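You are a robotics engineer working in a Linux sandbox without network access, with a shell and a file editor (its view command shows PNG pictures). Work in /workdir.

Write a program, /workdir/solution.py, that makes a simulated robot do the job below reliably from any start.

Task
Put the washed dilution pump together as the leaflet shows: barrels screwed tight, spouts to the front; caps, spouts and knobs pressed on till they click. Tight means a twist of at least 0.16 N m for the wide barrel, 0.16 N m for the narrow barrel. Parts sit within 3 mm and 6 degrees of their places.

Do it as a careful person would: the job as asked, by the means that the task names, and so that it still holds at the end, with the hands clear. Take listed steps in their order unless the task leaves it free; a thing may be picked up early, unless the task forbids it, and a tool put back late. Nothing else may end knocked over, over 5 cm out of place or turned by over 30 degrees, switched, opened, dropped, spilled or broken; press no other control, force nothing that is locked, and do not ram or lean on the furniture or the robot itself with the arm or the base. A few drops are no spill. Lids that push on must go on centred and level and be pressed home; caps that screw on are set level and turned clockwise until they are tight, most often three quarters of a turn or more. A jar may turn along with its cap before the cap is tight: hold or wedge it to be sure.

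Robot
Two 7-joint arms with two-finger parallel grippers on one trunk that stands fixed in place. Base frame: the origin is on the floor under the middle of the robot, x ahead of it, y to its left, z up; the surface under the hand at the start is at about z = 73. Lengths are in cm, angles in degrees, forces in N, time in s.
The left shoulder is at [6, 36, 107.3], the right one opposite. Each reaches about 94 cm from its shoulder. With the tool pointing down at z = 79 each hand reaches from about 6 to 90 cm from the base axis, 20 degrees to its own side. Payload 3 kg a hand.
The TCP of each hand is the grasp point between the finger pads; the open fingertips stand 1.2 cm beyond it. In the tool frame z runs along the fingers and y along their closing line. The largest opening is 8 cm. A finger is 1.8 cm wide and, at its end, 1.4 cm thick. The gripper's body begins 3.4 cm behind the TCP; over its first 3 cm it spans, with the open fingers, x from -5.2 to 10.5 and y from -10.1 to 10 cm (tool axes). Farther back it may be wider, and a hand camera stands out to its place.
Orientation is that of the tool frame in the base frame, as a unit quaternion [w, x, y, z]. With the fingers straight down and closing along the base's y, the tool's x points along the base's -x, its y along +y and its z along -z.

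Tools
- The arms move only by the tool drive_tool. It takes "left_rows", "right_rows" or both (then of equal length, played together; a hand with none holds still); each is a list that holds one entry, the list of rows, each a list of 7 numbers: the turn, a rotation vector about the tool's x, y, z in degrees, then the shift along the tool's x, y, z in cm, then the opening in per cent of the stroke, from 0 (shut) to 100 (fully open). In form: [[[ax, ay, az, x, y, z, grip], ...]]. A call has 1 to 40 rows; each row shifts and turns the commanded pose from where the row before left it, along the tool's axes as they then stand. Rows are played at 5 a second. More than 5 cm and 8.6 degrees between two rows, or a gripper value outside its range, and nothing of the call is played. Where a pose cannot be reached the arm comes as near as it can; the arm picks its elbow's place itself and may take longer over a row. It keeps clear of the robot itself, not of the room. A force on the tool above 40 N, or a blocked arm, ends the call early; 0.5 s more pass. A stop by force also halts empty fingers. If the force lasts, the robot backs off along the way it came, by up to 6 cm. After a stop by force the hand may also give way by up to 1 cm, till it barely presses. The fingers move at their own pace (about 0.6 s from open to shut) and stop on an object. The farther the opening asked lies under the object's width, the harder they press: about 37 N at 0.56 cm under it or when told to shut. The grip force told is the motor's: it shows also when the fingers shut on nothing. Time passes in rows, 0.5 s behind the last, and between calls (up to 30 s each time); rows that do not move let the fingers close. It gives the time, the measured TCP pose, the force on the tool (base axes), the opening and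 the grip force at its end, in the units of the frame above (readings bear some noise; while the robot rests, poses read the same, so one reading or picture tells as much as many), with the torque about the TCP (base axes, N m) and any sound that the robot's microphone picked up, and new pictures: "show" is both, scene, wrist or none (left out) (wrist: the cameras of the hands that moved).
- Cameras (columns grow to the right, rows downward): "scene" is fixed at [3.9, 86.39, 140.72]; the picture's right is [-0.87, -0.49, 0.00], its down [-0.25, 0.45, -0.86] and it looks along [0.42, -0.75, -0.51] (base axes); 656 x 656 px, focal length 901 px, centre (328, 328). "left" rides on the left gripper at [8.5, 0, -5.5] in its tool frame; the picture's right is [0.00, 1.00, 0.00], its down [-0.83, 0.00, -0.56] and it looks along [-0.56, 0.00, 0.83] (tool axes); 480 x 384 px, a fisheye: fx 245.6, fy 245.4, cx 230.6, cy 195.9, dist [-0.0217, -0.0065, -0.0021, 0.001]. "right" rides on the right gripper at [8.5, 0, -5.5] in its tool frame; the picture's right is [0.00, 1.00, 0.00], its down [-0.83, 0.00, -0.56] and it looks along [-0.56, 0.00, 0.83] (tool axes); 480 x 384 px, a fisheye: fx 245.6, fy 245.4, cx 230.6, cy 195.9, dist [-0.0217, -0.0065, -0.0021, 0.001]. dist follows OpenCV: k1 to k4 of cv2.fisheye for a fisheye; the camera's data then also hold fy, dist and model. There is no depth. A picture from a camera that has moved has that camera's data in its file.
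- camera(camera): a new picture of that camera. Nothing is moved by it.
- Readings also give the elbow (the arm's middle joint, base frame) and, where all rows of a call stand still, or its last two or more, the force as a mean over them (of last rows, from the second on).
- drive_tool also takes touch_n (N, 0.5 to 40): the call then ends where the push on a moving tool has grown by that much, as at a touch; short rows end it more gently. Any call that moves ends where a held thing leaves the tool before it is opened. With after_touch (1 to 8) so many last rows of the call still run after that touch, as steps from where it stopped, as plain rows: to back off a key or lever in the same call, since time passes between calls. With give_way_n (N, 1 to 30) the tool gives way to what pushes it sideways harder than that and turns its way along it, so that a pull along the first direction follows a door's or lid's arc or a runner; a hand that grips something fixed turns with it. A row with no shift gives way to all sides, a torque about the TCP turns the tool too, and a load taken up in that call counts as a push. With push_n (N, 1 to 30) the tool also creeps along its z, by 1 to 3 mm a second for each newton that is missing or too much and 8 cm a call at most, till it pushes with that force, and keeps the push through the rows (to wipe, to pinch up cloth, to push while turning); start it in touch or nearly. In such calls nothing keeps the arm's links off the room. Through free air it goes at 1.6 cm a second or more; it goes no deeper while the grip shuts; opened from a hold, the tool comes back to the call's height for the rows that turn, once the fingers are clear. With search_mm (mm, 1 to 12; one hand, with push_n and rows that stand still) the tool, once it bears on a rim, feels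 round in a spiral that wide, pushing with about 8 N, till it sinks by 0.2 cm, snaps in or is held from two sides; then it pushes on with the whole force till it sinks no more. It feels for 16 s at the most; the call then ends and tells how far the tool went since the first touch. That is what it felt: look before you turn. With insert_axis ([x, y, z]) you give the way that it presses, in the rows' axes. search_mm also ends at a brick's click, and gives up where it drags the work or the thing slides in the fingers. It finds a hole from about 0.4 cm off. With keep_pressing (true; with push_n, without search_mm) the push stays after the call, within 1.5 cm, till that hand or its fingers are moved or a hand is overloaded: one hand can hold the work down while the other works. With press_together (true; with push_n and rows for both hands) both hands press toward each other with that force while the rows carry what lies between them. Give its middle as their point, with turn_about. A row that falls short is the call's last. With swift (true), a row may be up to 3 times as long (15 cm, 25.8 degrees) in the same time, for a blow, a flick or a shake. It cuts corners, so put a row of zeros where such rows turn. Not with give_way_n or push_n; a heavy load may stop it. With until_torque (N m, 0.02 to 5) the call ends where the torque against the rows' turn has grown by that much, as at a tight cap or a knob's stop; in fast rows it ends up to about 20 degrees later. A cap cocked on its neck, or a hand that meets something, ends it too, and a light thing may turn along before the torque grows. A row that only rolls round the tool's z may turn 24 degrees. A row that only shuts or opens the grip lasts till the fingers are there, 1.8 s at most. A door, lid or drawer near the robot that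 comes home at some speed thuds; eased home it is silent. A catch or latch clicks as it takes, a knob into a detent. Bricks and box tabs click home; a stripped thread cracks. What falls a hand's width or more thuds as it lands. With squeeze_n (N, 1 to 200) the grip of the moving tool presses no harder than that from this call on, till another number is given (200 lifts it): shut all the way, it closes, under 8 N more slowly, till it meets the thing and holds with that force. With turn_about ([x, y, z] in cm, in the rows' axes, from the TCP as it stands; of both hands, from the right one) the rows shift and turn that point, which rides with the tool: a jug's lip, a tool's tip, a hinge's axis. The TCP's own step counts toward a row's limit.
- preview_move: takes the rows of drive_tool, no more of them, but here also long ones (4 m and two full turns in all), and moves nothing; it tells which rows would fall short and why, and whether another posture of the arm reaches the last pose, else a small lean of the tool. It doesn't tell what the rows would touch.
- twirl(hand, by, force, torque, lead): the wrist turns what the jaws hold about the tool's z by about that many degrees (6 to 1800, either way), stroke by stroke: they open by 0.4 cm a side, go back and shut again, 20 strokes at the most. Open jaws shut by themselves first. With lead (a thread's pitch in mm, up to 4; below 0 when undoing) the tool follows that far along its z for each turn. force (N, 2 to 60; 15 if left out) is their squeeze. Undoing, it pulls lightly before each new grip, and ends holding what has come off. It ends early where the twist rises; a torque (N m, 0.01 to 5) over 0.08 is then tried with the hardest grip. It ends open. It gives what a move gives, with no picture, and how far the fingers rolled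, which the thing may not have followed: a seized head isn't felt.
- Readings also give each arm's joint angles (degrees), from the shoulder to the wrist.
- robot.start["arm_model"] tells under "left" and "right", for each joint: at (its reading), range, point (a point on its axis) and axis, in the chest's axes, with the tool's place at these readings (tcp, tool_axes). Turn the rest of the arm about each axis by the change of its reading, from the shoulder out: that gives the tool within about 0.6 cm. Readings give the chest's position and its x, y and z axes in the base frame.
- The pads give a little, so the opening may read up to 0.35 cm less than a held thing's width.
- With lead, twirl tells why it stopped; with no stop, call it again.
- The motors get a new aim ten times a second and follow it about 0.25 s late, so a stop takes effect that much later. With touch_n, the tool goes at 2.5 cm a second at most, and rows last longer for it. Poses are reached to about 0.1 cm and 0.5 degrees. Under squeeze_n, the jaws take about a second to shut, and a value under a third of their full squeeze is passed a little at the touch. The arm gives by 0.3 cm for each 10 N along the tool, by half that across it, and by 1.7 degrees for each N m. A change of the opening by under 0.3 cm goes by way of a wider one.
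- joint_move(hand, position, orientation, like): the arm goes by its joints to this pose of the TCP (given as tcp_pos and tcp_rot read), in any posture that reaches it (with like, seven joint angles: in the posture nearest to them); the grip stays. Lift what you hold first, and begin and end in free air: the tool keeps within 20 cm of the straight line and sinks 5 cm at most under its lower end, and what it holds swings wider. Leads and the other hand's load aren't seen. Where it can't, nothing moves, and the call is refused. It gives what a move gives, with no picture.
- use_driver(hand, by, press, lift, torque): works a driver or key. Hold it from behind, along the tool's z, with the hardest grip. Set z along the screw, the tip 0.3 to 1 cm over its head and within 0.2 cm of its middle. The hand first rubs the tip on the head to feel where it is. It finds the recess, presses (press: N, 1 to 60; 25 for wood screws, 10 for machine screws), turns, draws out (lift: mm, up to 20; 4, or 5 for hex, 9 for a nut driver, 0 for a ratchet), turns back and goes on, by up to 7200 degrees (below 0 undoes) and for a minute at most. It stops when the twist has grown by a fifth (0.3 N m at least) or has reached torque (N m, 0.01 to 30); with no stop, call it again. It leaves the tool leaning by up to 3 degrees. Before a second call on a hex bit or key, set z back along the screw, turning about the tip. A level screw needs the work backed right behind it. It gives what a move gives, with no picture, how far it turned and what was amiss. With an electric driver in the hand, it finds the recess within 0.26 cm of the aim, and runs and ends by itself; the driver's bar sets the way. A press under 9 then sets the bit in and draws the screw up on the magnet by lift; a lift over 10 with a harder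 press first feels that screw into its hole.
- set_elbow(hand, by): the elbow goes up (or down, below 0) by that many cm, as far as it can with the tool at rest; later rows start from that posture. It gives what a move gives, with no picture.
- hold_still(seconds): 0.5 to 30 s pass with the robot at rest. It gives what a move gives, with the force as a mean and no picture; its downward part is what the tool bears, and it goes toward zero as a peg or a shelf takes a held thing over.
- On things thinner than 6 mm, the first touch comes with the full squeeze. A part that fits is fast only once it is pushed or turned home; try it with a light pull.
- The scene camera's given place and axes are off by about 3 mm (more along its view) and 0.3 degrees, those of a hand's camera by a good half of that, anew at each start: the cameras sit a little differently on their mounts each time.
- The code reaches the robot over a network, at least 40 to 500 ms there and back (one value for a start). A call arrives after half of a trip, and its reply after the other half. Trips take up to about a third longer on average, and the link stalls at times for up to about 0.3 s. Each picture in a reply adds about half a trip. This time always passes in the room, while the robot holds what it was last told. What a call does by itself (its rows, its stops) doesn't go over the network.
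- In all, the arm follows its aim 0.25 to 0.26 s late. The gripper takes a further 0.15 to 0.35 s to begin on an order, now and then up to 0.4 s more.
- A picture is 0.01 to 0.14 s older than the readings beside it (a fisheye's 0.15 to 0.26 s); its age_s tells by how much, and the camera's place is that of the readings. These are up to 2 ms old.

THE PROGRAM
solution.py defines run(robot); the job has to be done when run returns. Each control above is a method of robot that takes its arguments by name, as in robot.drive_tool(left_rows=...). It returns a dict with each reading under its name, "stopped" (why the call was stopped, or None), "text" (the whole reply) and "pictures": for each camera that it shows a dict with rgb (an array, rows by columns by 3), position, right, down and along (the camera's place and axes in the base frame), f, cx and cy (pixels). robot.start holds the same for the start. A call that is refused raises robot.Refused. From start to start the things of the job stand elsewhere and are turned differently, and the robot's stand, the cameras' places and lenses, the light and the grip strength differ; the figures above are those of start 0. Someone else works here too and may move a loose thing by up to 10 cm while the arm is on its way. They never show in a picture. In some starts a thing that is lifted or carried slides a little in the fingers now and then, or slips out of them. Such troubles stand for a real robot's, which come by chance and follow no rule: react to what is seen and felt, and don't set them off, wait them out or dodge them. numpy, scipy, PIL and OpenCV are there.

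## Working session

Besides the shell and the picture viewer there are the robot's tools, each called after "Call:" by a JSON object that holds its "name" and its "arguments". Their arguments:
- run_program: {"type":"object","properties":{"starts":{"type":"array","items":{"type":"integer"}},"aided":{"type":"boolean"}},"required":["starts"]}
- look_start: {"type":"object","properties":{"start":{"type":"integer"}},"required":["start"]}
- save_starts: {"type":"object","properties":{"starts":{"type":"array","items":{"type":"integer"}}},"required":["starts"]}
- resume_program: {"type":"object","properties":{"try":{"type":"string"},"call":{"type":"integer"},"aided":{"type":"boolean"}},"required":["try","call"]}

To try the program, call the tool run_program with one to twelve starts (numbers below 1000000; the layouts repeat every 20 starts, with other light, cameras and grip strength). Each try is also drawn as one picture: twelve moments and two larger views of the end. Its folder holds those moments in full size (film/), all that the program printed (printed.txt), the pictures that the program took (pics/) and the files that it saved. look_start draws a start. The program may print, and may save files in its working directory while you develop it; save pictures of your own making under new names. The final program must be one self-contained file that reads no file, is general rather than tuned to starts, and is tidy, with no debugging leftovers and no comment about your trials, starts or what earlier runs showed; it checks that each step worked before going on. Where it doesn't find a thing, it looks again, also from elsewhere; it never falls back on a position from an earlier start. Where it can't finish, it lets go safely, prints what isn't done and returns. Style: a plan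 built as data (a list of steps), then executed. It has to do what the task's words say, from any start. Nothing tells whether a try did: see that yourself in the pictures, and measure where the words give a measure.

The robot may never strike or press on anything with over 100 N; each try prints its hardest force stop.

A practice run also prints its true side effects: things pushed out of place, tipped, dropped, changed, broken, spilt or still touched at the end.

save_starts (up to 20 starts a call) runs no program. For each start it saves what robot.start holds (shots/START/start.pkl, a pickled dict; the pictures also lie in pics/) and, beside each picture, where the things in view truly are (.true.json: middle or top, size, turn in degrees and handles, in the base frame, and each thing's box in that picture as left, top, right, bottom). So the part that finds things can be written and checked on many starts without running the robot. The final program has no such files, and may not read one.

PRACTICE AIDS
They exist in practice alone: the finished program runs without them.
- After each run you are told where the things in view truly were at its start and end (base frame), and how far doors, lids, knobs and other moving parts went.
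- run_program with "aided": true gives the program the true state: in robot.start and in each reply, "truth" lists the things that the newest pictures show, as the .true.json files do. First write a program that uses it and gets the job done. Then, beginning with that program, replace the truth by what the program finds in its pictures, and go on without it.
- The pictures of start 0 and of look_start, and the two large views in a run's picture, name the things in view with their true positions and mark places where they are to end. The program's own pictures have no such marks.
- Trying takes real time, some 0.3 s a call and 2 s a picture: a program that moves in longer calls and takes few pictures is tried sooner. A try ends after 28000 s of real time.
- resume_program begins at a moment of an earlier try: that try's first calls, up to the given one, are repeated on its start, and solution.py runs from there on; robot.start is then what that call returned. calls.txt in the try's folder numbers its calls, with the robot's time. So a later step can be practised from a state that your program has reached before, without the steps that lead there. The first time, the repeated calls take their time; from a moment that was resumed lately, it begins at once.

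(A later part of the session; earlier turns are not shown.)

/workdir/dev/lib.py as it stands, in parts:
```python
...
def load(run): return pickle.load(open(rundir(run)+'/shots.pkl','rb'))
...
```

```bash
cd /workdir; cat src/e_parts.py src/f_robot.py src/g_world.py
```

```text
# ----------------------------------------------------------------------------- the parts

ROUND = tuple(range(0, 360, 15))
DOWN = np.diag([-1.0, 1.0, -1.0])
FROM_ABOVE = (0, 15, -15, 30, -30, 45, -45, 60, -60)
FROM_BELOW = (75, -75, 90, -90, 105, -105, 120, -120, 135, -135, 150, -150, 165, -165, 180)


@dataclass(eq=False)
class Grip:
    """A way to hold a part: the tool's pose in the part's frame, the width there, and the line that the pads meet."""
    tool: np.ndarray
    width: float
    line: np.ndarray
    cost: float

    @property
    def opening(self):
        return min(self.width + 1.3, 7.8)


def grips(width, low, high, height, pitches=FROM_ABOVE, cost=0.0, sides=(0,), x=0.0):
    line = np.linspace((x, 0, low), (x, 0, high), 7)
    return [Grip(pose_of((x, 0, height), turn(Z, side) @ DOWN @ turn(Y, pitch)), width, line, cost + min(abs(pitch), 90) / 15)
            for side in sides for pitch in pitches]


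@dataclass(eq=False)
class Kind:
    """What is known of a kind of part. Its frame stands on its foot, with z up as it sits in the pump."""
    name: str
    shape: Shape
    mark: tuple             # paint, radius and height of the patch by which it is spotted
    grips: list
    lies: tuple = ()        # rotation vectors of the ways it can come to rest, other than upright
    spins: tuple = ROUND    # turns about its z that make no difference to it

    @property
    def is_ball(self):
        return isinstance(self.shape.pieces[0], Ball)

    def resting(self, rot, place):
        """Its pose when it rests, turned so, with its patch over a place on the floor."""
        below = (rot @ (self.mark[2] * Z)) * (1, 1, 0) + (self.shape.skin @ rot[2]).min() * Z
        return pose_of(place - below, rot)

    def attitudes(self, lie):
        rot = turn(lie)
        if self.spins == ROUND and abs(rot[2, 2]) > 0.999:
            return rot[None]
        return turn(Z, np.arange(0, 360, 30 if self.shape.reach < 3.5 else 12)) @ rot

    def squared(self, pose):
        """The same pose of a round part, spun so that its y axis is level."""
        if self.is_ball:
            return pose_of(carry(pose, self.shape.middle) - self.shape.middle)
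        if self.spins != ROUND:
            return pose
        return pose_of(pose[:3, 3], turn(Z, heading(pose[:3, 2])) @ turn(Y, tilt_of(pose)))

    def proof(self, pose, views):
        """How well the pictures bear out that such a part is there."""
        score = match(self.shape, pose, views)
        if self.is_ball:
            score += 0.5 * np.median([shine(view, self.shape, pose) for view in views]) - 0.35
        return score


def tipped(*degrees):
    return tuple(angle * Y for angle in degrees)


def ball_kind(name, radius):
    return Kind(name, Shape([Ball(radius)], pitch=radius / 6), ("glint", 0.3, 1.7 * radius),
                grips(2 * radius, radius, radius, radius + 0.45))


def cage_kind(paint, skirt, flange, lies):
    return Kind(f"{paint} cage", cage_shape(skirt, flange, paint), (paint, flange, 1.5),
                grips(1.2, 1.6, 2.7, 3.05) + grips(2 * flange, 1.2, 1.5, 1.35, FROM_ABOVE + FROM_BELOW, cost=3), lies)


def barrel_kind(name, paint, collar, radius):
    return Kind(name, barrel_shape(collar, radius, paint), (paint, min(collar, 2.0), 1.3),
                grips(2 * radius, 5.5, 8.5, 7.5) + grips(2 * collar, 0, 1.7, 0.85, FROM_BELOW), tipped(18, 92, 180))


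def plunger_kind(name, radius, lying):
    return Kind(name, plunger_shape(radius), ("white", radius, 1.4),
                grips(0.9, 5.5, 7.5, 7.35, FROM_ABOVE + FROM_BELOW[:4]), tipped(18, lying))


def cap_kind(paint, radius):
    return Kind(f"{paint} cap", cap_shape(radius, paint), (paint, radius, 1.0),
                grips(2 * radius, 0, 1.3, 1.3) + grips(2 * radius, 0, 1.3, 0.65, FROM_BELOW), tipped(18, 90, 180))


LARGE_BALL, SMALL_BALL = ball_kind("large ball", 0.9), ball_kind("small ball", 0.6)
BLUE_CAGE = cage_kind("blue", 0.88, 1.55, tipped(18, 58, 128, 180))
ORANGE_CAGE = cage_kind("orange", 0.58, 1.05, tipped(68, 108, 180))
WIDE_BARREL = barrel_kind("wide barrel", "blue", 2.7, 2.42)
NARROW_BARREL = barrel_kind("narrow barrel", "orange", 1.8, 1.45)
WIDE_PLUNGER, NARROW_PLUNGER = plunger_kind("wide plunger", 2.0, 102), plunger_kind("narrow plunger", 1.15, 96)
BLUE_CAP, ORANGE_CAP = cap_kind("blue", 2.7), cap_kind("orange", 1.8)
SPOUT_KIND = Kind("spout", SPOUT, ("dark", 0.75, 2.0), grips(0.6, 4.2, 6.0, 5.6, sides=(0, 180), x=0.3),
                  (90 * X, -90 * X), spins=(0,))
BAR_KIND = Kind("handle bar", BAR, ("dark", 0.4, 0.8), grips(2.4, 0, 0.8, 1.0, FROM_ABOVE[:5]), spins=(0, 180))
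KNOB_KIND = Kind("knob", KNOB, ("red", 1.0, 1.3), grips(2.1, 1.0, 1.7, 1.7, FROM_ABOVE + FROM_BELOW), tipped(83, 140, 180))


@dataclass(eq=False)
class Part:
    kind: Kind
    pose: np.ndarray = None         # None while it is held or lost
    last_seen: np.ndarray = None
    fitted: bool = False
    misses: list = field(default_factory=list)      # tool poses from which it was not got

    @property
    def middle(self):
        return carry(self.pose, self.kind.shape.middle)


# ----------------------------------------------------------------------------- arms and hands

STROKE = 8.0


class Trouble(Exception):
    """A step did not go as planned."""


class Arm:
    """The arm's own geometry, to judge which tool poses it reaches at ease."""
    EASY = np.array([0.0, 25.0, 0.0, 100.0, 0.0, 55.0, 0.0])

    def __init__(self, model, chest):
        self.at = np.array(model["at"], float)
        self.low, self.high = np.array(model["range"], float).T
        self.points, self.axes = carry(chest, model["point"]), np.array(model["axis"]) @ chest[:3, :3].T
        self.tool = chest @ pose_of(model["tcp"], np.array(model["tool_axes"], float).T)
        self.hand = np.sign(self.axes[0, 2])
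        self.mid_yaw = self.yaw(self.tool, 0) + self.hand * (self.at[6] - (self.low[6] + self.high[6]) / 2)

    def yaw(self, tools, middle=None):
        """The tool's turn about its own axis, counted from the arm's direction and within the wrist's range."""
        middle = self.mid_yaw if middle is None else middle
        upright = swing(tools[..., :3, 2], -Z) @ tools[..., :3, :3]
        return middle + wrap(heading(-upright[..., 0]) - heading(tools[..., :3, 3] - self.points[0]) - middle)

    def tool_at(self, positions, pointing, yaws):
        return pose_of(positions, swing(-Z, pointing) @ turn(Z, yaws + heading(positions - self.points[0])) @ DOWN)

    def forward(self, joints):
        moved, points, axes = np.eye(4) + np.zeros((len(joints), 4, 4)), [], []
        for point, axis, change in zip(self.points, self.axes, (joints - self.at).T):
            points.append(carry(moved, point))
            axes.append(moved[:, :3, :3] @ axis)
            rot = turn(axis, change)
            moved = moved @ pose_of(point - rot @ point, rot)
        return moved @ self.tool, np.stack(points, 1), np.stack(axes, 1)

    def posture(self, tools):
        """For each tool pose: how strained the arm is there (over 50: out of reach), and its joints' places."""
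        joints = np.tile(self.EASY, (len(tools), 1))
        joints[:, 0] = self.hand * heading(tools[:, :3, 3] - self.points[0])
        joints[:, 6] = (self.low[6] + self.high[6]) / 2 - self.hand * (self.yaw(tools) - self.mid_yaw)
        for settling in np.linspace(1, -0.5, 24).clip(0):
            reached, points, axes = self.forward(joints)
            miss = np.hstack([tools[:, :3, 3] - reached[:, :3, 3],
                              0.4 * turn_vector(tools[:, :3, :3] @ np.swapaxes(reached[:, :3, :3], 1, 2))])
            slope = np.concatenate([np.radians(np.cross(axes, reached[:, None, :3, 3] - points)), 0.4 * axes], 2)
            wish = 0.4 * (joints.clip(self.low + 20, self.high - 20) - joints)
            wish[:, 2] -= 0.15 * settling * joints[:, 2]
            left = miss - np.einsum("nj,njk->nk", settling * wish, slope)
            pull = np.linalg.solve(np.swapaxes(slope, 1, 2) @ slope + 0.002 * np.eye(6), left[..., None])
            step = settling * wish + (slope @ pull)[..., 0]
            step *= 25 / np.abs(step).max(1, keepdims=True).clip(25)
            joints = (joints + step).clip(self.low + 3, self.high - 3)
        cramped = ramp(np.minimum(joints - self.low, self.high - joints), 25, 3) ** 2
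        crooked = ramp(np.abs(joints[:, 2]), 25, 90) + ramp(np.abs(joints[:, 4]), 45, 120) + ramp(joints[:, 5], 15, -10)
        stretched = ramp(joints[:, 3], 55, 30) ** 2
        return 100 * ramp(length(miss), 0.05, 0.3) + 4 * cramped.sum(1) + 2 * crooked + 5 * stretched, points


class Link:
    """The robot's calls, with the newest readings and the cameras."""

    def __init__(self, robot):
        self.robot, self.reading, self.cameras = robot, dict(robot.start), {}
        chest = pose_of(self.reading["chest position"], np.array(self.reading["chest axes"], float).T)
        self.hands = [Hand(self, side, Arm(self.reading["arm_model"][side], chest)) for side in ("left", "right")]

    def call(self, control, **arguments):
        try:
            reply = getattr(self.robot, control)(**arguments)
        except self.robot.Refused as refusal:
            raise Trouble(f"{control} was refused: {refusal}") from refusal
        self.reading.update({key: value for key, value in reply.items() if value is not None})
        return reply

    def views(self, reply):
        pictures = reply.get("pictures") or {}
        return [View(self.cameras.setdefault(hand.side, Camera(pictures[hand.side])), pictures[hand.side], hand.pose, hand.opening)
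                for hand in self.hands if hand.side in pictures]

    def drive(self, paths, rest=2, **options):
        """Moves hands along paths of tool poses, together, and lets them come to rest."""
        count = max(len(path) for path in paths.values()) + rest
        rows = {hand: hand.rows(path, count) for hand, path in paths.items()}
        calls = -(-count // 40)
        for call, chunk in enumerate(np.array_split(np.arange(count), calls), 1):
            given = {key: value for key, value in options.items() if key != "show" or call == calls}
            reply = self.call("drive_tool", **{f"{hand.side}_rows": [rows[hand][chunk].tolist()] for hand in rows}, **given)
            if reply.get("stopped"):
                break
        return reply


class Hand:
    def __init__(self, link, side, arm):
        self.link, self.side, self.arm = link, side, arm
        self.grip = 100.0

    def read(self, name):
        return np.array(self.link.reading[f"{self.side}_{name}"], float)

    @property
    def pose(self):
        return pose_of(self.read("tcp_pos"), Rotation.from_quat(np.roll(self.read("tcp_rot"), -1)).as_matrix())

    @property
    def opening(self):
        return float(self.read("opening"))

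    def rows(self, path, count=0):
        poses = np.concatenate([self.pose[None], path, np.repeat(path[-1:], max(0, count - len(path)), 0)])
        steps = inverse(poses[:-1]) @ poses[1:]
        return np.column_stack([turn_vector(steps[:, :3, :3]), steps[:, :3, 3], np.full(len(steps), self.grip)])

    def line(self, start, end, pitch=4.5, degrees=8.2, eased=True):
        """Tool poses from start to end, turning the way that the wrist's range allows."""
        ends = np.stack([start, end])
        yaws = self.arm.yaw(ends)
        angle = length(turn_vector(start[:3, :3].T @ end[:3, :3]))
        if angle < 15:
            yaws[1] = yaws[0] + wrap(yaws[1] - yaws[0])
        least = max(1, int(length(end[:3, 3] - start[:3, 3]) / pitch), int(angle / degrees))
        for count in itertools.count(least):
            share = np.linspace(0, 1, count + 1)
            if eased:
                share = share - 0.7 * np.sin(2 * np.pi * share) / (2 * np.pi) * min(1.0, 8 / count)
            poses = self.arm.tool_at(*[np.multiply.outer(1 - share, a) + np.multiply.outer(share, b)
                                       for a, b in (ends[:, :3, 3], ends[:, :3, 2], yaws)])
            steps = inverse(poses[:-1]) @ poses[1:]
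            if length(steps[:, :3, 3]).max() <= pitch and length(turn_vector(steps[:, :3, :3])).max() <= degrees:
                return poses[1:]

    def path(self, corners, pitch=4.5):
        """Poses along straight lines through the corners, with a short rest at each."""
        lines = [self.line(a, b, pitch, eased=pitch > 1) for a, b in zip([self.pose, *corners], corners)]
        return np.concatenate([np.concatenate([line, line[-1:]]) for line in lines])[:-1]

    def go(self, *corners, pitch=4.5, **options):
        return self.link.drive({self: self.path(corners, pitch)}, **options)

    def shift(self, by, **options):
        return self.go(shifted(self.pose, by), **options)

    def stay(self, rows=1, **options):
        return self.link.drive({self: self.pose[None]}, rest=rows - 1, **options)

    def open_to(self, width, **options):
        self.grip = float(np.clip(100 * width / STROKE, 0, 100))
        return self.stay(**options)

    def settle(self, target, within=0.06, tries=3):
        """Trims the tool's place, by its readings, till it is at the target."""
        for _ in range(tries):
            if length(target[:3, 3] - self.pose[:3, 3]) < within:
                break
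            self.go(target, pitch=0.5)
        return length(target[:3, 3] - self.pose[:3, 3])

    def picture(self):
        return self.link.views(self.link.call("camera", camera=self.side))[0]

    def reaches(self, corners):
        """Asks the robot whether it can follow straight lines through these tool poses."""
        rows = self.rows(np.concatenate([self.line(a, b, 15, 30, False) for a, b in zip([self.pose, *corners], corners)]))
        reply = self.link.call("preview_move", **{f"{self.side}_rows": [rows[:40].tolist()]})
        return "fall short" not in reply["text"]


# ----------------------------------------------------------------------------- what stands on the table

TABLE = 73.0
WORK_AREA = (22, -56), (100, 58)
SURE = 0.36


class World:
    """The pump's base, the mats, the parts, and the heights of everything else."""

    def __init__(self, kinds):
        self.parts = [Part(kind) for kind in kinds]
        self.base, self.table, self.mats = None, TABLE, []
        self.clutter = np.zeros((0, 3))
        self.ground = Sheet((20, -62), (108, 62), 0.5)
        self.heights = None
        self.mirages = []

    def solids(self, without=()):
        return [(BASE, self.base)] + [(part.kind.shape, part.pose) for part in self.parts
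                                      if part.pose is not None and part not in without]

    def obstacles(self, without=()):
        points = np.concatenate([self.clutter] + [carry(pose, shape.skin) for shape, pose in self.solids(without)])
        return points[points[:, 2] > self.table + 0.3]

    def floor(self, points, margin=0.0):
        level = np.full(points.shape[:-1], self.table)
        for _, pose in self.mats:
            level[(np.abs(carry(inverse(pose), points)[..., :2]) < np.array([9, 15]) + margin).all(-1)] = self.table + 0.8
        return level

    def vacant(self, points, without=(), depth=0.0):
        """Whether these points lie outside all known things."""
        points = np.atleast_2d(points)
        return all(shape.distance(carry(inverse(pose), points)).min() > -depth for shape, pose in self.solids(without)
                   if length(points[0] - carry(pose, shape.middle)) < shape.reach + 10)

    def find_base(self, views):
        sheet, found = Sheet(*WORK_AREA), []
        for _, plate in sheet.rectangles(views, "white", (13, 21.8), TABLE + 1.4, 2):
            for side in (0, 180):
                near = best_views(views, plate[:3, 3], 6)
                pose = fit(BASE, plate @ pose_of(-1.4 * Z, turn(Z, side)), near, LEVEL)
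                found.append((match(BASE, pose, near), pose))
        score, pose = max(found, key=lambda item: item[0])
        if score < 0.42:
            raise Trouble("the pump's base is not to be seen")
        self.base = pose
        self.calibrate(views)
        for score, top in sheet.rectangles(views, "white", (18, 30), self.table + 0.8, 2):
            if score > 0.7:
                self.mats.append((MAT, fit(MAT, shifted(top, -0.8 * Z), views, LEVEL, windows=(4, 2, 1.5))))

    def calibrate(self, views):
        """Finds the base's place and how the cameras sit on their mounts, together."""
        start = shifted(self.base, (TABLE - self.base[2, 3]) * Z)
        self.base = fit(BASE, start, views, (2, 2, 0.05, 0.01, 0.01, 10), calibrate=True)
        self.table = self.base[2, 3]

    def candidates(self, kind, sheet, views, lies, floor=None):
        def allowed(spot):
            return self.vacant(spot, depth=-0.25) and not any(k is kind and length(spot - at) < 2 for k, at in self.mirages)

        found = hunt(kind, sheet, views, self.table if floor is None else floor, lies, allowed)
        return [(score, pose) for score, pose in found if self.plausible(kind, pose)]

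    def plausible(self, kind, pose):
        """A loose part neither sinks into anything, nor floats, nor sits within some tall thing."""
        skin, middle = carry(pose, kind.shape.skin), carry(pose, kind.shape.middle)
        on_base = BASE.distance(carry(inverse(self.base), skin)).min() < 0.6
        buried = len(self.clutter) and np.sum((length(self.clutter[:, :2] - middle[:2]) < 0.8) & (self.clutter[:, 2] > self.table + 6)) > 1
        return (self.table - 0.7 < skin[:, 2].min() and (on_base or skin[:, 2].min() < self.table + 2.6)
                and self.vacant(skin, depth=0.4) and self.vacant(middle) and not (kind.is_ball and buried))

    def assign(self, kinds, sheet, views, lies_of, least):
        """Gives the lost parts of these kinds the best places that the pictures show, surest first."""
        lost = [part for part in self.parts if part.pose is None and part.kind in kinds]
        found = [(score, kind, pose) for kind in dict.fromkeys(part.kind for part in lost)
                 for score, pose in self.candidates(kind, sheet, views, lies_of(kind))]
        for score, kind, pose in sorted(found, key=lambda item: -item[0]):
            part = next((part for part in lost if part.kind is kind and part.pose is None), None)
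            if part and score > least and self.plausible(kind, pose):
                part.pose = kind.squared(pose)
                part.last_seen = part.middle

    def find_parts(self, views):
        sheet = Sheet(*WORK_AREA)
        kinds = [part.kind for part in self.parts if not part.kind.is_ball]
        self.assign(kinds, sheet, views, lambda kind: [0 * Z], 0.43)
        self.assign(kinds, sheet, views, lambda kind: [0 * Z, *kind.lies], 0.3)
        if self.heights is None:
            self.map_clutter(views)
        self.assign([LARGE_BALL, SMALL_BALL], sheet, views, lambda kind: [0 * Z], 0.2)

    def map_clutter(self, views):
        heights = carve(self.ground, views, self.solids(), self.mats, self.table)
        places = np.column_stack([self.ground.places, heights.ravel()])
        self.lean_leaflet(places, heights > self.table + 8, views)
        places[places[:, 2] < self.floor(places, 1.5) + 0.8, 2] = self.table
        self.heights = heights = ndimage.grey_opening(places[:, 2].reshape(heights.shape), 2)
        tops = cv2.dilate(heights, np.ones((2, 2), np.uint8), anchor=(0, 0))[::2, ::2]
        feet = cv2.erode(tops, np.ones((3, 3), np.uint8))
        cells = np.argwhere(tops > self.table + 0.5)
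        self.clutter = np.array([(*self.ground.place(2 * cell + 0.5), z) for cell in cells
                                 for z in np.arange(tops[tuple(cell)], feet[tuple(cell)] - 0.1, -1.5)]).reshape(-1, 3)

    def lean_leaflet(self, places, tall, views):
        """Views from above can't see that the leaflet leans back; its outline shows it."""
        labels, count = ndimage.label(tall)
        for label in range(1, count + 1):
            cells = places[labels.ravel() == label]
            if len(cells) < 1200:
                continue
            middle, size, angle = cv2.minAreaRect(cells[:, :2].astype(np.float32))
            back = bearing(angle + (90 if size[0] > size[1] else 0))
            back *= np.sign(back[:2] @ (middle - self.base[:2, 3]))
            guess = pose_of(np.array([*middle, self.table]) - back * min(size) / 2, turn(Z, heading(back)))
            pose = fit(LEAFLET, guess, views, LEVEL, windows=(14, 10, 7, 5, 3, 2))
            if match(LEAFLET, pose, views) > 0.5:
                x, y, _ = carry(inverse(pose), places).T
                near = (np.abs(y) < 24) & (x > -2) & (x < 16)
                places[near, 2] = self.table + (np.abs(y[near]) < 21.5) * ((x[near] + 0.5) * 1.73).clip(0, 26.6)

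    def free_spots(self, without=()):
        """Places on the bare table, with the free room round each."""
        places = np.column_stack([self.ground.places, self.heights.ravel()])
        taken = ((places[:, 2] > self.table) | (self.floor(places) > self.table)).reshape(self.heights.shape)
        for shape, pose in self.solids(without):
            cells = ((carry(pose, shape.skin)[:, :2] - self.ground.low) / self.ground.pitch).astype(int)
            taken[tuple(cells.clip(0, np.array(taken.shape) - 1).T)] = True
        taken[:16] = True
        room = ndimage.distance_transform_edt(~taken) * self.ground.pitch
        return places.reshape(*room.shape, 3)[::4, ::4].reshape(-1, 3), room[::4, ::4].ravel()
```

```bash
cd /workdir; cat dev/lib.py dev/sv.py dev/lab.py solution.py t.py tr.py mont.py; ls runs; ls runs/010_start0; python3 -c "
import json;print(json.dumps(json.load(open('shots/0/pics/000_scene.true.json')))[:3000])" 2>/dev/null || ls shots/0 shots/0/*
```

```text
import glob, pickle, sys, time, os
for _f in sorted(glob.glob('/workdir/src/[a-y]_*.py')): exec(compile(open(_f).read(),_f,'exec'))
np.set_printoptions(precision=2,suppress=True,linewidth=170)
def rundir(run): return sorted(glob.glob(f'/workdir/runs/{run}*'))[0]
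def load(run): return pickle.load(open(rundir(run)+'/shots.pkl','rb'))
def tool_of(r,h):
    q=r[h+'_tcp_rot']; return pose_of(r[h+'_tcp_pos'],Rotation.from_quat([*q[1:],q[0]]).as_matrix())
def views_of(S,cams=None,names=('left','right')):
    cams={} if cams is None else cams; out=[]
    for r in S:
        for n,p in r['pictures'].items():
            if n in names:
                c=cams.setdefault(n,Camera(p)); v=View(c,p,tool_of(r,n),r[n+'_opening']); v.name=n; v.truth=r.get('truth'); v.clock=r.get('clock'); out.append(v)
    return out
def draw(view,items,size=400,half=None,gamma=.75,dots=True):
    """crop around the first item, with outlines"""
    tr=[view.trace(s,p) for s,p in items]
    px=tr[0][1]; c=(px.min(0)+px.max(0))/2; half=half or (px.max(0)-px.min(0)).max()*.62+4; k=size/(2*half)
    M=np.array([[k,0,size/2-k*c[0]],[0,k,size/2-k*c[1]]])
    im=cv2.warpAffine(view.pixels[...,::-1].copy(),M,(size,size),flags=cv2.INTER_CUBIC); im=(255*(im/255.)**gamma).astype(np.uint8)
    for t in tr if dots else []:
        for u,pt,s in zip(t[1],t[4],view.sees(t[0],t[1])):
            q=M@[*u,1]
            if s and np.abs(q).max()<1e4: cv2.circle(im,(int(q[0]*16),int(q[1]*16)),18,(0,255,0) if pt else (255,0,255),-1,cv2.LINE_AA,4)
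    return im
sys.path.insert(0,'/workdir')
from mont import mont
from tr import truth as start_truth

class Spy:
    """records the robot's replies for offline work"""
    def __init__(s,robot,verbose=False):
        s._r=robot; s.start=robot.start; s.Refused=robot.Refused; s.shots=[robot.start]; s.last=dict(robot.start); s.verbose=verbose; s.truth={}; s.calls=open('spy.txt','w',buffering=1); s.n=0; s.t0=time.time(); s.note(robot.start)
    def note(s,r):
        seen={}
        for t in r.get('truth') or []:
            k=seen.get(t['name'],0); seen[t['name']]=k+1; s.truth[t['name']+('2' if k else '')]=t
    def __getattr__(s,name):
        f=getattr(s._r,name)
        def call(**k):
            s.n+=1
            try: r=f(**k)
            except s.Refused as e:
                print(s.n,name,'REFUSED',e,file=s.calls); raise
            s.last.update({a:b for a,b in r.items() if b is not None}); s.note(r)
            if r.get('pictures'): s.shots.append(dict(s.last,pictures=r['pictures'],truth=r.get('truth')))
            hs=[h for h in('left','right') if h+'_rows' in k or k.get('hand')==h]
            extra=[l for l in r['text'].split('\n') if l and not l.startswith(('clock','left','right','chest','stops so'))]
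            o={a:(len(b[0]) if a.endswith('_rows') else b) for a,b in k.items() if a not in('hand',)}
            L=s.last
            line=f"{s.n} t{L['clock']} [{time.time()-s.t0:.0f}] {name} {o} "+' '.join(f"{h[0]} {L[h+'_tcp_pos']} F{L[h+'_ft_force']} T{L[h+'_ft_torque']} o{L[h+'_opening']} g{L[h+'_grip_force']}" for h in hs if name!='preview_move')+' '+' | '.join(extra)
            print(line,file=s.calls)
            return r
        return call
    def say(s,*a): print('##',*a,file=s.calls)
    def save(s): pickle.dump(s.shots,open('shots.pkl','wb'))
import sys; sys.path.insert(0,'/workdir/dev')
from lib import *
NAMES={'large ball':'large valve ball','small ball':'small valve ball','blue cage':'blue valve cage','orange cage':'orange valve cage','blue cap':'blue barrel cap','orange cap':'orange barrel cap','knob':'red knob'}
kinds=[v for v in list(globals().values()) if isinstance(v,Kind)]
def setup(s,run='010'):
    cams={}; vs=views_of(load(f'{run}_start{s}'),cams)[2:14]
    f=f'/workdir/v/cal{s}.pkl'
    if os.path.exists(f):
        B,m=pickle.load(open(f,'rb'))
        for k in m: cams[k].correct(m[k])
        return vs,B
    sh=Sheet((18,-55),(102,58))
    R=sh.rectangles(vs,'white',(13,21.8),74.4,1); c=[]
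    for k in (0,180):
        P=shifted(R[0][1],-1.4*Z)@pose_of(rot=turn(Z,k)); bv=best_views(vs,P[:3,3],8); P=fit(BASE,P,bv,LEVEL); c.append((match(BASE,P,bv),P))
    B=max(c,key=lambda a:a[0])[1]; B=fit(BASE,B,vs,(2,2,.3,.01,.01,10),calibrate=True)
    pickle.dump((B,{k:c.mount for k,c in cams.items()}),open(f,'wb'))
    return vs,B
def true_poses(s,k):
    out=[]
    for t in start_truth(s):
        if t['name']==NAMES.get(k.name,k.name):
            R=turn(Z,t['yaw']+(90 if k.shape is SPOUT and 0 else 0))
            if k.shape is SPOUT: R=turn(Z,t['yaw']-90)
            R=R@turn(Y,t['tilt'] if t['tilt']>170 else 0)
            out.append(pose_of(np.array(t['centre'])-R@k.shape.middle,R))
    return out
import os, sys, time, pickle
import numpy as np, cv2
from scipy.spatial.transform import Rotation as Rot
np.set_printoptions(precision=2,suppress=True,linewidth=160)
DOWN=np.diag([-1.,1,-1])
def rot(ax,a): return Rot.from_euler(ax,a,degrees=True).as_matrix()
def ori(yaw,pitch=0,roll=0): return rot('z',yaw)@DOWN@rot('y',pitch)@rot('x',roll)
def pose(r,h):
    q=r[h+'_tcp_rot']; return np.array(r[h+'_tcp_pos']), Rot.from_quat([q[1],q[2],q[3],q[0]]).as_matrix()
CAM=np.array([8.5,0,-5.5]); AL=np.array([-.562,0,.827])
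class Lab:
    def __init__(s,robot):
        s.robot=robot; s.r=robot.start; s.shots=[]; s.g={h:min(100,max(0,s.r[h+'_opening']/8*100)) for h in('left','right')}
        for h in s.g:
            if s.r[h+'_grip_force']>3: s.g[h]=0
        s.truth={}
        s.upd(s.r)
    def upd(s,r):
        s.r=r; seen={}
        for t in r.get('truth') or []:
            k=seen.get(t['name'],0); seen[t['name']]=k+1; s.truth[t['name']+('2' if k else '')]=t
        if r.get('pictures'): s.shots.append(r)
        return r
    def pose(s,h): return pose(s.r,h)
    def rep(s,h,tag=''):
        r=s.r; p,R=s.pose(h)
        extra=[l for l in r['text'].split('\n') if not l.startswith(('clock','left','right','chest'))]
        print(tag,h[0],r['clock'],p,'F',r[h+'_ft_force'],'T',r[h+'_ft_torque'],'o',r[h+'_opening'],r[h+'_grip_force'],'STOP' if r['stopped'] else '',*[e.replace('the commanded pose now lies on the row\'s line, as far along as the tool got','').replace('the force on the tool changed by as much as was asked','touch') for e in extra if not e.startswith('stops so')])
    def rows(s,h,rows,tag='',**k):
        r=s.upd(s.robot.drive_tool(**{h+'_rows':[[[float(x) for x in w] for w in rows]]},**k)); s.g[h]=rows[-1][6]
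        if tag: s.rep(h,tag)
        return r
    def go(s,h,p,R=None,g=None,step=3,rest=0,tag='',**k):
        p0,R0=s.pose(h); R=R0 if R is None else R; p=np.array(p,float); g=s.g[h] if g is None else g
        rv=Rot.from_matrix(R0.T@R).as_rotvec()
        n=min(40-rest,max(1,int(np.ceil(max(np.linalg.norm(p-p0)/step,np.degrees(np.linalg.norm(rv))/8)))))
        rows=[]
        for i in range(n):
            Ri=R0@Rot.from_rotvec(rv*i/n).as_matrix()
            rows.append([*np.degrees(rv/n),*(Ri.T@(p-p0)/n),g])
        rows+=[[0]*6+[g]]*rest
        r=s.rows(h,rows,**k)
        p1,R1=s.pose(h); s.err=(p1-p,np.degrees(Rot.from_matrix(R1@R.T).as_rotvec()))
        if tag: s.rep(h,tag)
        if not r['stopped'] and (np.linalg.norm(s.err[0])>.4 or np.linalg.norm(s.err[1])>1.5): print('  off',*s.err)
        return r
    def exact(s,h,p,R=None,**k):
        R=s.pose(h)[1] if R is None else R
        s.go(h,p,R,rest=2); return s.go(h,p,R,rest=2,**k)
    def rel(s,h,d,**k): return s.go(h,s.pose(h)[0]+np.array(d),**k)
    def grip(s,h,g,n=1,**k): return s.rows(h,[[0]*6+[g]]*n,**k)
    def over(s,h,p,R,z=93,**k):
        p0,R0=s.pose(h)
        if p0[2]<z-.5: s.go(h,[p0[0],p0[1],z],R0)
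        s.go(h,[p[0],p[1],max(z,p[2])],R)
        return s.go(h,p,R,rest=2,**k)
    def look(s,h,target,yaw,dist,pitch=0,z=93):
        R=ori(yaw,pitch); return s.over(h,np.array(target)-R@(CAM+AL*dist),R,z=z,show='wrist')
    def cam(s,c):
        r=s.robot.camera(camera=c); q=dict(s.r); q['pictures']=r['pictures']; q['truth']=r.get('truth'); s.upd(q); return q
    def save(s): pickle.dump(s.shots,open('shots.pkl','wb'))

    def tr(s,*names):
        r=s.cam('scene')
        for t in r['truth']:
            if any(n in t['name'] for n in names) and 'yaw' in t: print('    ',t['name'],t['centre'],t['yaw'],t['tilt'],t['foot_top_z'])
    def park(s,h): s.over(h,[40,45 if h=='left' else -42,108],ori(0),z=104)
    def settle(s,h,p,R=None,tol=.04,**k):
        p=np.array(p,float)
        for i in range(6):
            s.go(h,p,R,rest=1)
            if np.linalg.norm(s.err[0][:2])<tol: break
        print('   settle',i+1,s.err[0])
    def pick(s,h,name,z,yaw=0,w=50,sq=20,xy=None,zt=95):
        c=s.truth[name]['centre'] if xy is None else xy; p=[c[0],c[1],z]
        s.over(h,[c[0],c[1],z+3],ori(yaw),g=w,z=zt); s.go(h,p,touch_n=6,step=.5); s.settle(h,p,tol=.06)
        off=np.array(c[:2])-s.pose(h)[0][:2]; R=s.pose(h)[1]
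        s.grip(h,0,squeeze_n=sq,tag=name); s.zg=s.pose(h)[0][2]; s.offx=float(off@R[:2,0])
        s.rel(h,[0,0,2],step=.7)
    def to(s,h,xy,z,yaw=0,zt=95):
        R=ori(yaw); p=np.array([*(np.array(xy)-s.offx*R[:2,0]),z]); s.over(h,p+[0,0,1],R,z=zt); s.settle(h,p,R)
import sys; sys.path.insert(0,'/workdir/dev')
from lib import *
def run(robot):
    spy=Spy(robot); L=Link(spy); left,right=L.hands
    L.drive({h:h.path([shifted(h.pose,Z*(106-h.pose[2,3]))]) for h in L.hands},rest=0)
    def at(x,y,yaw,tilt):
        R=turn(Z,yaw)@DOWN@turn(Y,tilt); p=np.array([x,y,0.])-R@(8.5,0,-5.5); p[2]=105
        return pose_of(p,R)
    for x,yl,yr,yaw,tilt in((34,38,-8,0,15),(34,14,-32,0,15),(56,14,-32,0,15),(56,38,-8,0,15),(78,38,-8,170,25),(78,14,-32,170,25)):
        L.drive({left:left.path([at(x,yl,-yaw,tilt)]),right:right.path([at(x,yr,yaw,tilt)])},show='wrist')
    spy.camera(camera='scene')
    spy.save()
import sys; sys.path.insert(0,'dev')
from sv import *
import resource
KINDS=kinds+[SPOUT_KIND,KNOB_KIND]
for s in map(int,sys.argv[1:]):
    vs=views_of(load(f'010_start{s}'))[2:14]; t=time.time()
    W=World(KINDS); W.find_base(vs); t1=time.time(); W.find_parts(vs); print(s,W.base[:3,3],len(W.mats),'t',t1-t,time.time()-t1,len(W.clutter),resource.getrusage(0).ru_maxrss//1000)
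    T=start_truth(s); out=[]
    for p in W.parts:
        tc=[x for x in T if x['name']==NAMES.get(p.kind.name,p.kind.name)]
        if p.pose is None: out.append(p.kind.name+' LOST'); continue
        x=min(tc,key=lambda x:length(x['centre']-p.middle)); out.append(f"{p.kind.name} {length(x['centre']-p.middle):.1f} {tilt_of(p.pose):.0f}/{x['tilt']}")
    print('   ','; '.join(out))
    pickle.dump((W.base,W.mats[0][1],W.mats[1][1],W.clutter,W.heights,[p.pose for p in W.parts]),open(f'v/world{s}.pkl','wb'))
    cv2.imwrite(f'v/h{s}.png',cv2.resize(cv2.applyColorMap((np.sqrt((W.heights-W.table).clip(0)/30)*255).astype(np.uint8)[::-1,::-1].copy(),cv2.COLORMAP_TURBO),None,fx=2,fy=2,interpolation=0))
import json,glob,pickle
def truth(i):
    out=[]
    for c in ['scene','left','right']:
        for t in json.load(open(f'shots/{i}/pics/000_{c}.true.json'))['things']:
            if not any(o['name']==t['name'] and o['centre']==t['centre'] for o in out): out.append(t)
    return out
if __name__=='__main__':
    import collections
    d=collections.defaultdict(list)
    for i in range(20):
        for t in truth(i): d[t['name']].append((i,t))
    for n,l in d.items():
        print(n, l[0][1].get('size'))
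        print('  '+' | '.join(f"{i}:{t['centre'][0]:.0f},{t['centre'][1]:.0f},{t.get('foot_top_z',[0])[0]:.1f} y{t.get('yaw',0):.0f}"+(f" T{t['tilt']}" if t.get('tilt') else '') for i,t in l))
    for i in range(20):
        s=pickle.load(open(f'shots/{i}/start.pkl','rb'))
        print(i,s['left_tcp_pos'],s['right_tcp_pos'],s['chest position'],s['pictures']['scene']['position'],s['pictures']['scene']['f'],s['pictures']['left']['f'],s['pictures']['left']['cx'],s['pictures']['left']['rgb'].shape)
import sys,cv2,numpy as np
def mont(ims,cols,scale=1,out='v/a.png'):
    ims=[cv2.resize(i,None,fx=scale,fy=scale,interpolation=cv2.INTER_CUBIC) for i in ims]
    h=max(i.shape[0] for i in ims);w=max(i.shape[1] for i in ims)
    rows=-(-len(ims)//cols); M=np.zeros((rows*h,cols*w,3),np.uint8)
    for k,i in enumerate(ims): M[k//cols*h:k//cols*h+i.shape[0],k%cols*w:k%cols*w+i.shape[1]]=i
    cv2.imwrite(out,M)
if __name__=='__main__':
    mont([cv2.imread(f) for f in sys.argv[3:]],int(sys.argv[1]),float(sys.argv[2]))
002_start18
003_start0
004_start0
005_start0
006_start0
007_start0
008_start0
009_start0
010_start0
010_start18
010_start2
010_start8
calls.txt
film
film.png
pics
printed.txt
shots.pkl
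solution.py
spy.txt
{"time_s": 0.0, "things": [{"name": "large valve ball", "centre": [28.8, 16.4, 73.9], "size": [1.8, 1.8, 1.8], "yaw": -174.0, "tilt": 0, "foot_top_z": [73.0, 74.8], "box": [438, 505, 455, 522]}, {"name": "blue valve cage", "centre": [41.3, 9.0, 74.3], "size": [3.1, 3.1, 2.7], "yaw": 38.0, "tilt": 0, "foot_top_z": [73.0, 75.7], "box": [360, 426, 386, 452]}, {"name": "wide plunger", "centre": [34.2, 4.6, 77.7], "size": [4.0, 4.0, 9.4], "yaw": -109.0, "tilt": 0, "foot_top_z": [73.0, 82.3], "box": [425, 379, 460, 455]}, {"name": "small valve ball", "centre": [65.4, -14.4, 74.4], "size": [1.2, 1.2, 1.2], "yaw": 41.0, "tilt": 0, "foot_top_z": [73.8, 75.0], "box": [294, 301, 302, 309]}, {"name": "orange valve cage", "centre": [77.5, 8.5, 74.3], "size": [2.1, 2.1, 2.7], "yaw": -55.0, "tilt": 0, "foot_top_z": [73.0, 75.7], "box": [129, 347, 144, 367]}, {"name": "narrow plunger", "centre": [67.7, -18.0, 78.5], "size": [2.3, 2.3, 9.4], "yaw": 176.0, "tilt": 0, "foot_top_z": [73.8, 83.1], "box": [290, 240, 305, 295]}, {"name": "handle bar", "centre": [71.7, -24.3, 75.2], "size": [15.0, 2.4, 0.8], "yaw": 176.0, "tilt": 0, "foot_top_z": [74.8, 75.6], "box": [254, 249, 339, 282]}, {"name": "wide barrel", "centre": [59.5, 14.8, 78.0], "size": [5.4, 5.4, 8.5], "yaw": -106.0, "tilt": 0, "foot_top_z": [73.8, 82.3], "box": [194, 355, 242, 437]}, {"name": "blue barrel cap", "centre": [70.0, 16.5, 73.6], "size": [5.4, 5.4, 1.3], "yaw": -97.0, "tilt": 0, "foot_top_z": [73.0, 74.3], "box": [120, 391, 165, 424]}, {"name": "spout", "centre": [60.0, 26.3, 77.2], "size": [1.5, 5.3, 6.6], "yaw": 180.0, "tilt": 4, "foot_top_z": [73.7, 80.7], "box": [136, 423, 174, 460]}, {"name": "red knob", "centre": [55.2, 41.9, 73.9], "size": [2.1, 2.1, 1.9], "yaw": 101.0, "tilt": 180, "foot_top_z":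 [73.0, 74.9], "box": [87, 567, 107, 576]}, {"name": "narrow barrel", "centre": [76.2, -18.6, 78.0], "size": [3.6, 3.6, 8.5], "yaw": 176.0, "tilt": 0, "foot_top_z": [73.8, 82.3], "box": [241, 228, 266, 287]}, {"name": "orange barrel cap", "centre": [69.8, 1.2, 74.4], "size": [3.6, 3.6, 1.3], "yaw": 45.0, "tilt": 0, "foot_top_z": [73.8, 75.1], "box": [200, 335, 228, 357]}, {"name": "spout", "centre": [77.8, -10.1, 77.2], "size": [1.5, 5.3, 6.6], "yaw": 176.0, "tilt": 4, "foot_top_z": [73.7, 80.7], "box": [199, 260, 227, 291]}, {"name": "red knob", "centre": [69.0, -5.1, 74.7], "size": [2.1, 2.1, 1.9], "yaw": 109.0, "tilt": 0, "foot_top_z": [73.8, 75.7], "box": [236, 317, 251, 334]}, {"name": "white spray button", "centre": [51.2, -35.5, 83.9], "handles": [[51.2, -35.5, 84.5]], "moves": "slides", "axis": [0.0, 0.0, -1.0], "now": -0.0, "shut_open": [0.0, 0.5], "box": [441, 210, 449, 221]}]}
```

View /workdir/start0/pics/000_scene.png

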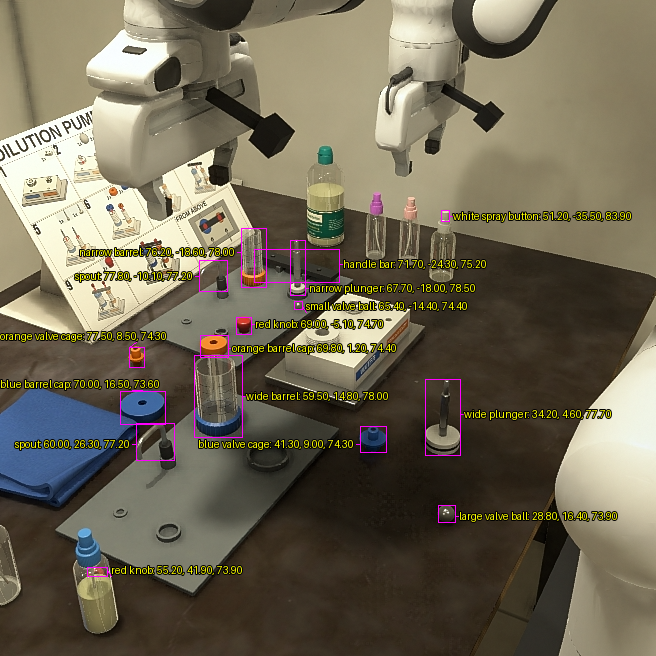

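```bash
cd /workdir; ls v | head -80; ls runs/003_start0/pics | head -40; tail -60 runs/007_start0/printed.txt | cut -c1-260
```

```text
a.png
b.png
cal0.pkl
cal18.pkl
cal2.pkl
cal8.pkl
h0.png
h18.png
h2.png
h8.png
scene0.png
scene1.png
scene2.png
scene3.png
scene4.png
world0.pkl
world18.pkl
world2.pkl
world8.pkl
000_left.json
000_left.png
000_right.json
000_right.png
000_scene.json
000_scene.png
001_right.json
001_right.png
002_right.json
002_right.png
003_right.json
003_right.png
005_right.json
005_right.png
007_right.json
007_right.png
008_right.json
008_right.png
009_right.json
009_right.png
012_left.json
012_left.png
014_left.json
014_left.png
015_left.json
015_left.png
016_left.json
016_left.png
018_left.json
018_left.png
```

```bash
cd /workdir; python3 mont.py 4 0.8 runs/003_start0/pics/0{01,02,03,05,07,08,09,12}_*.png; ls runs/00[3-9]*/ | head -60
```

```text
runs/003_start0/:
calls.txt
film
film.png
pics
printed.txt
shots.pkl
solution.py

runs/004_start0/:
calls.txt
film
film.png
pics
printed.txt
shots.pkl
solution.py

runs/005_start0/:
calls.txt
film
film.png
log.txt
pics
printed.txt
shots.pkl
solution.py

runs/006_start0/:
calls.txt
film
film.png
log.txt
pics
printed.txt
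shots.pkl
solution.py

runs/007_start0/:
calls.txt
film
film.png
log.txt
pics
printed.txt
shots.pkl
solution.py

runs/008_start0/:
calls.txt
film
film.png
log.txt
pics
printed.txt
shots.pkl
solution.py

runs/009_start0/:
calls.txt
```

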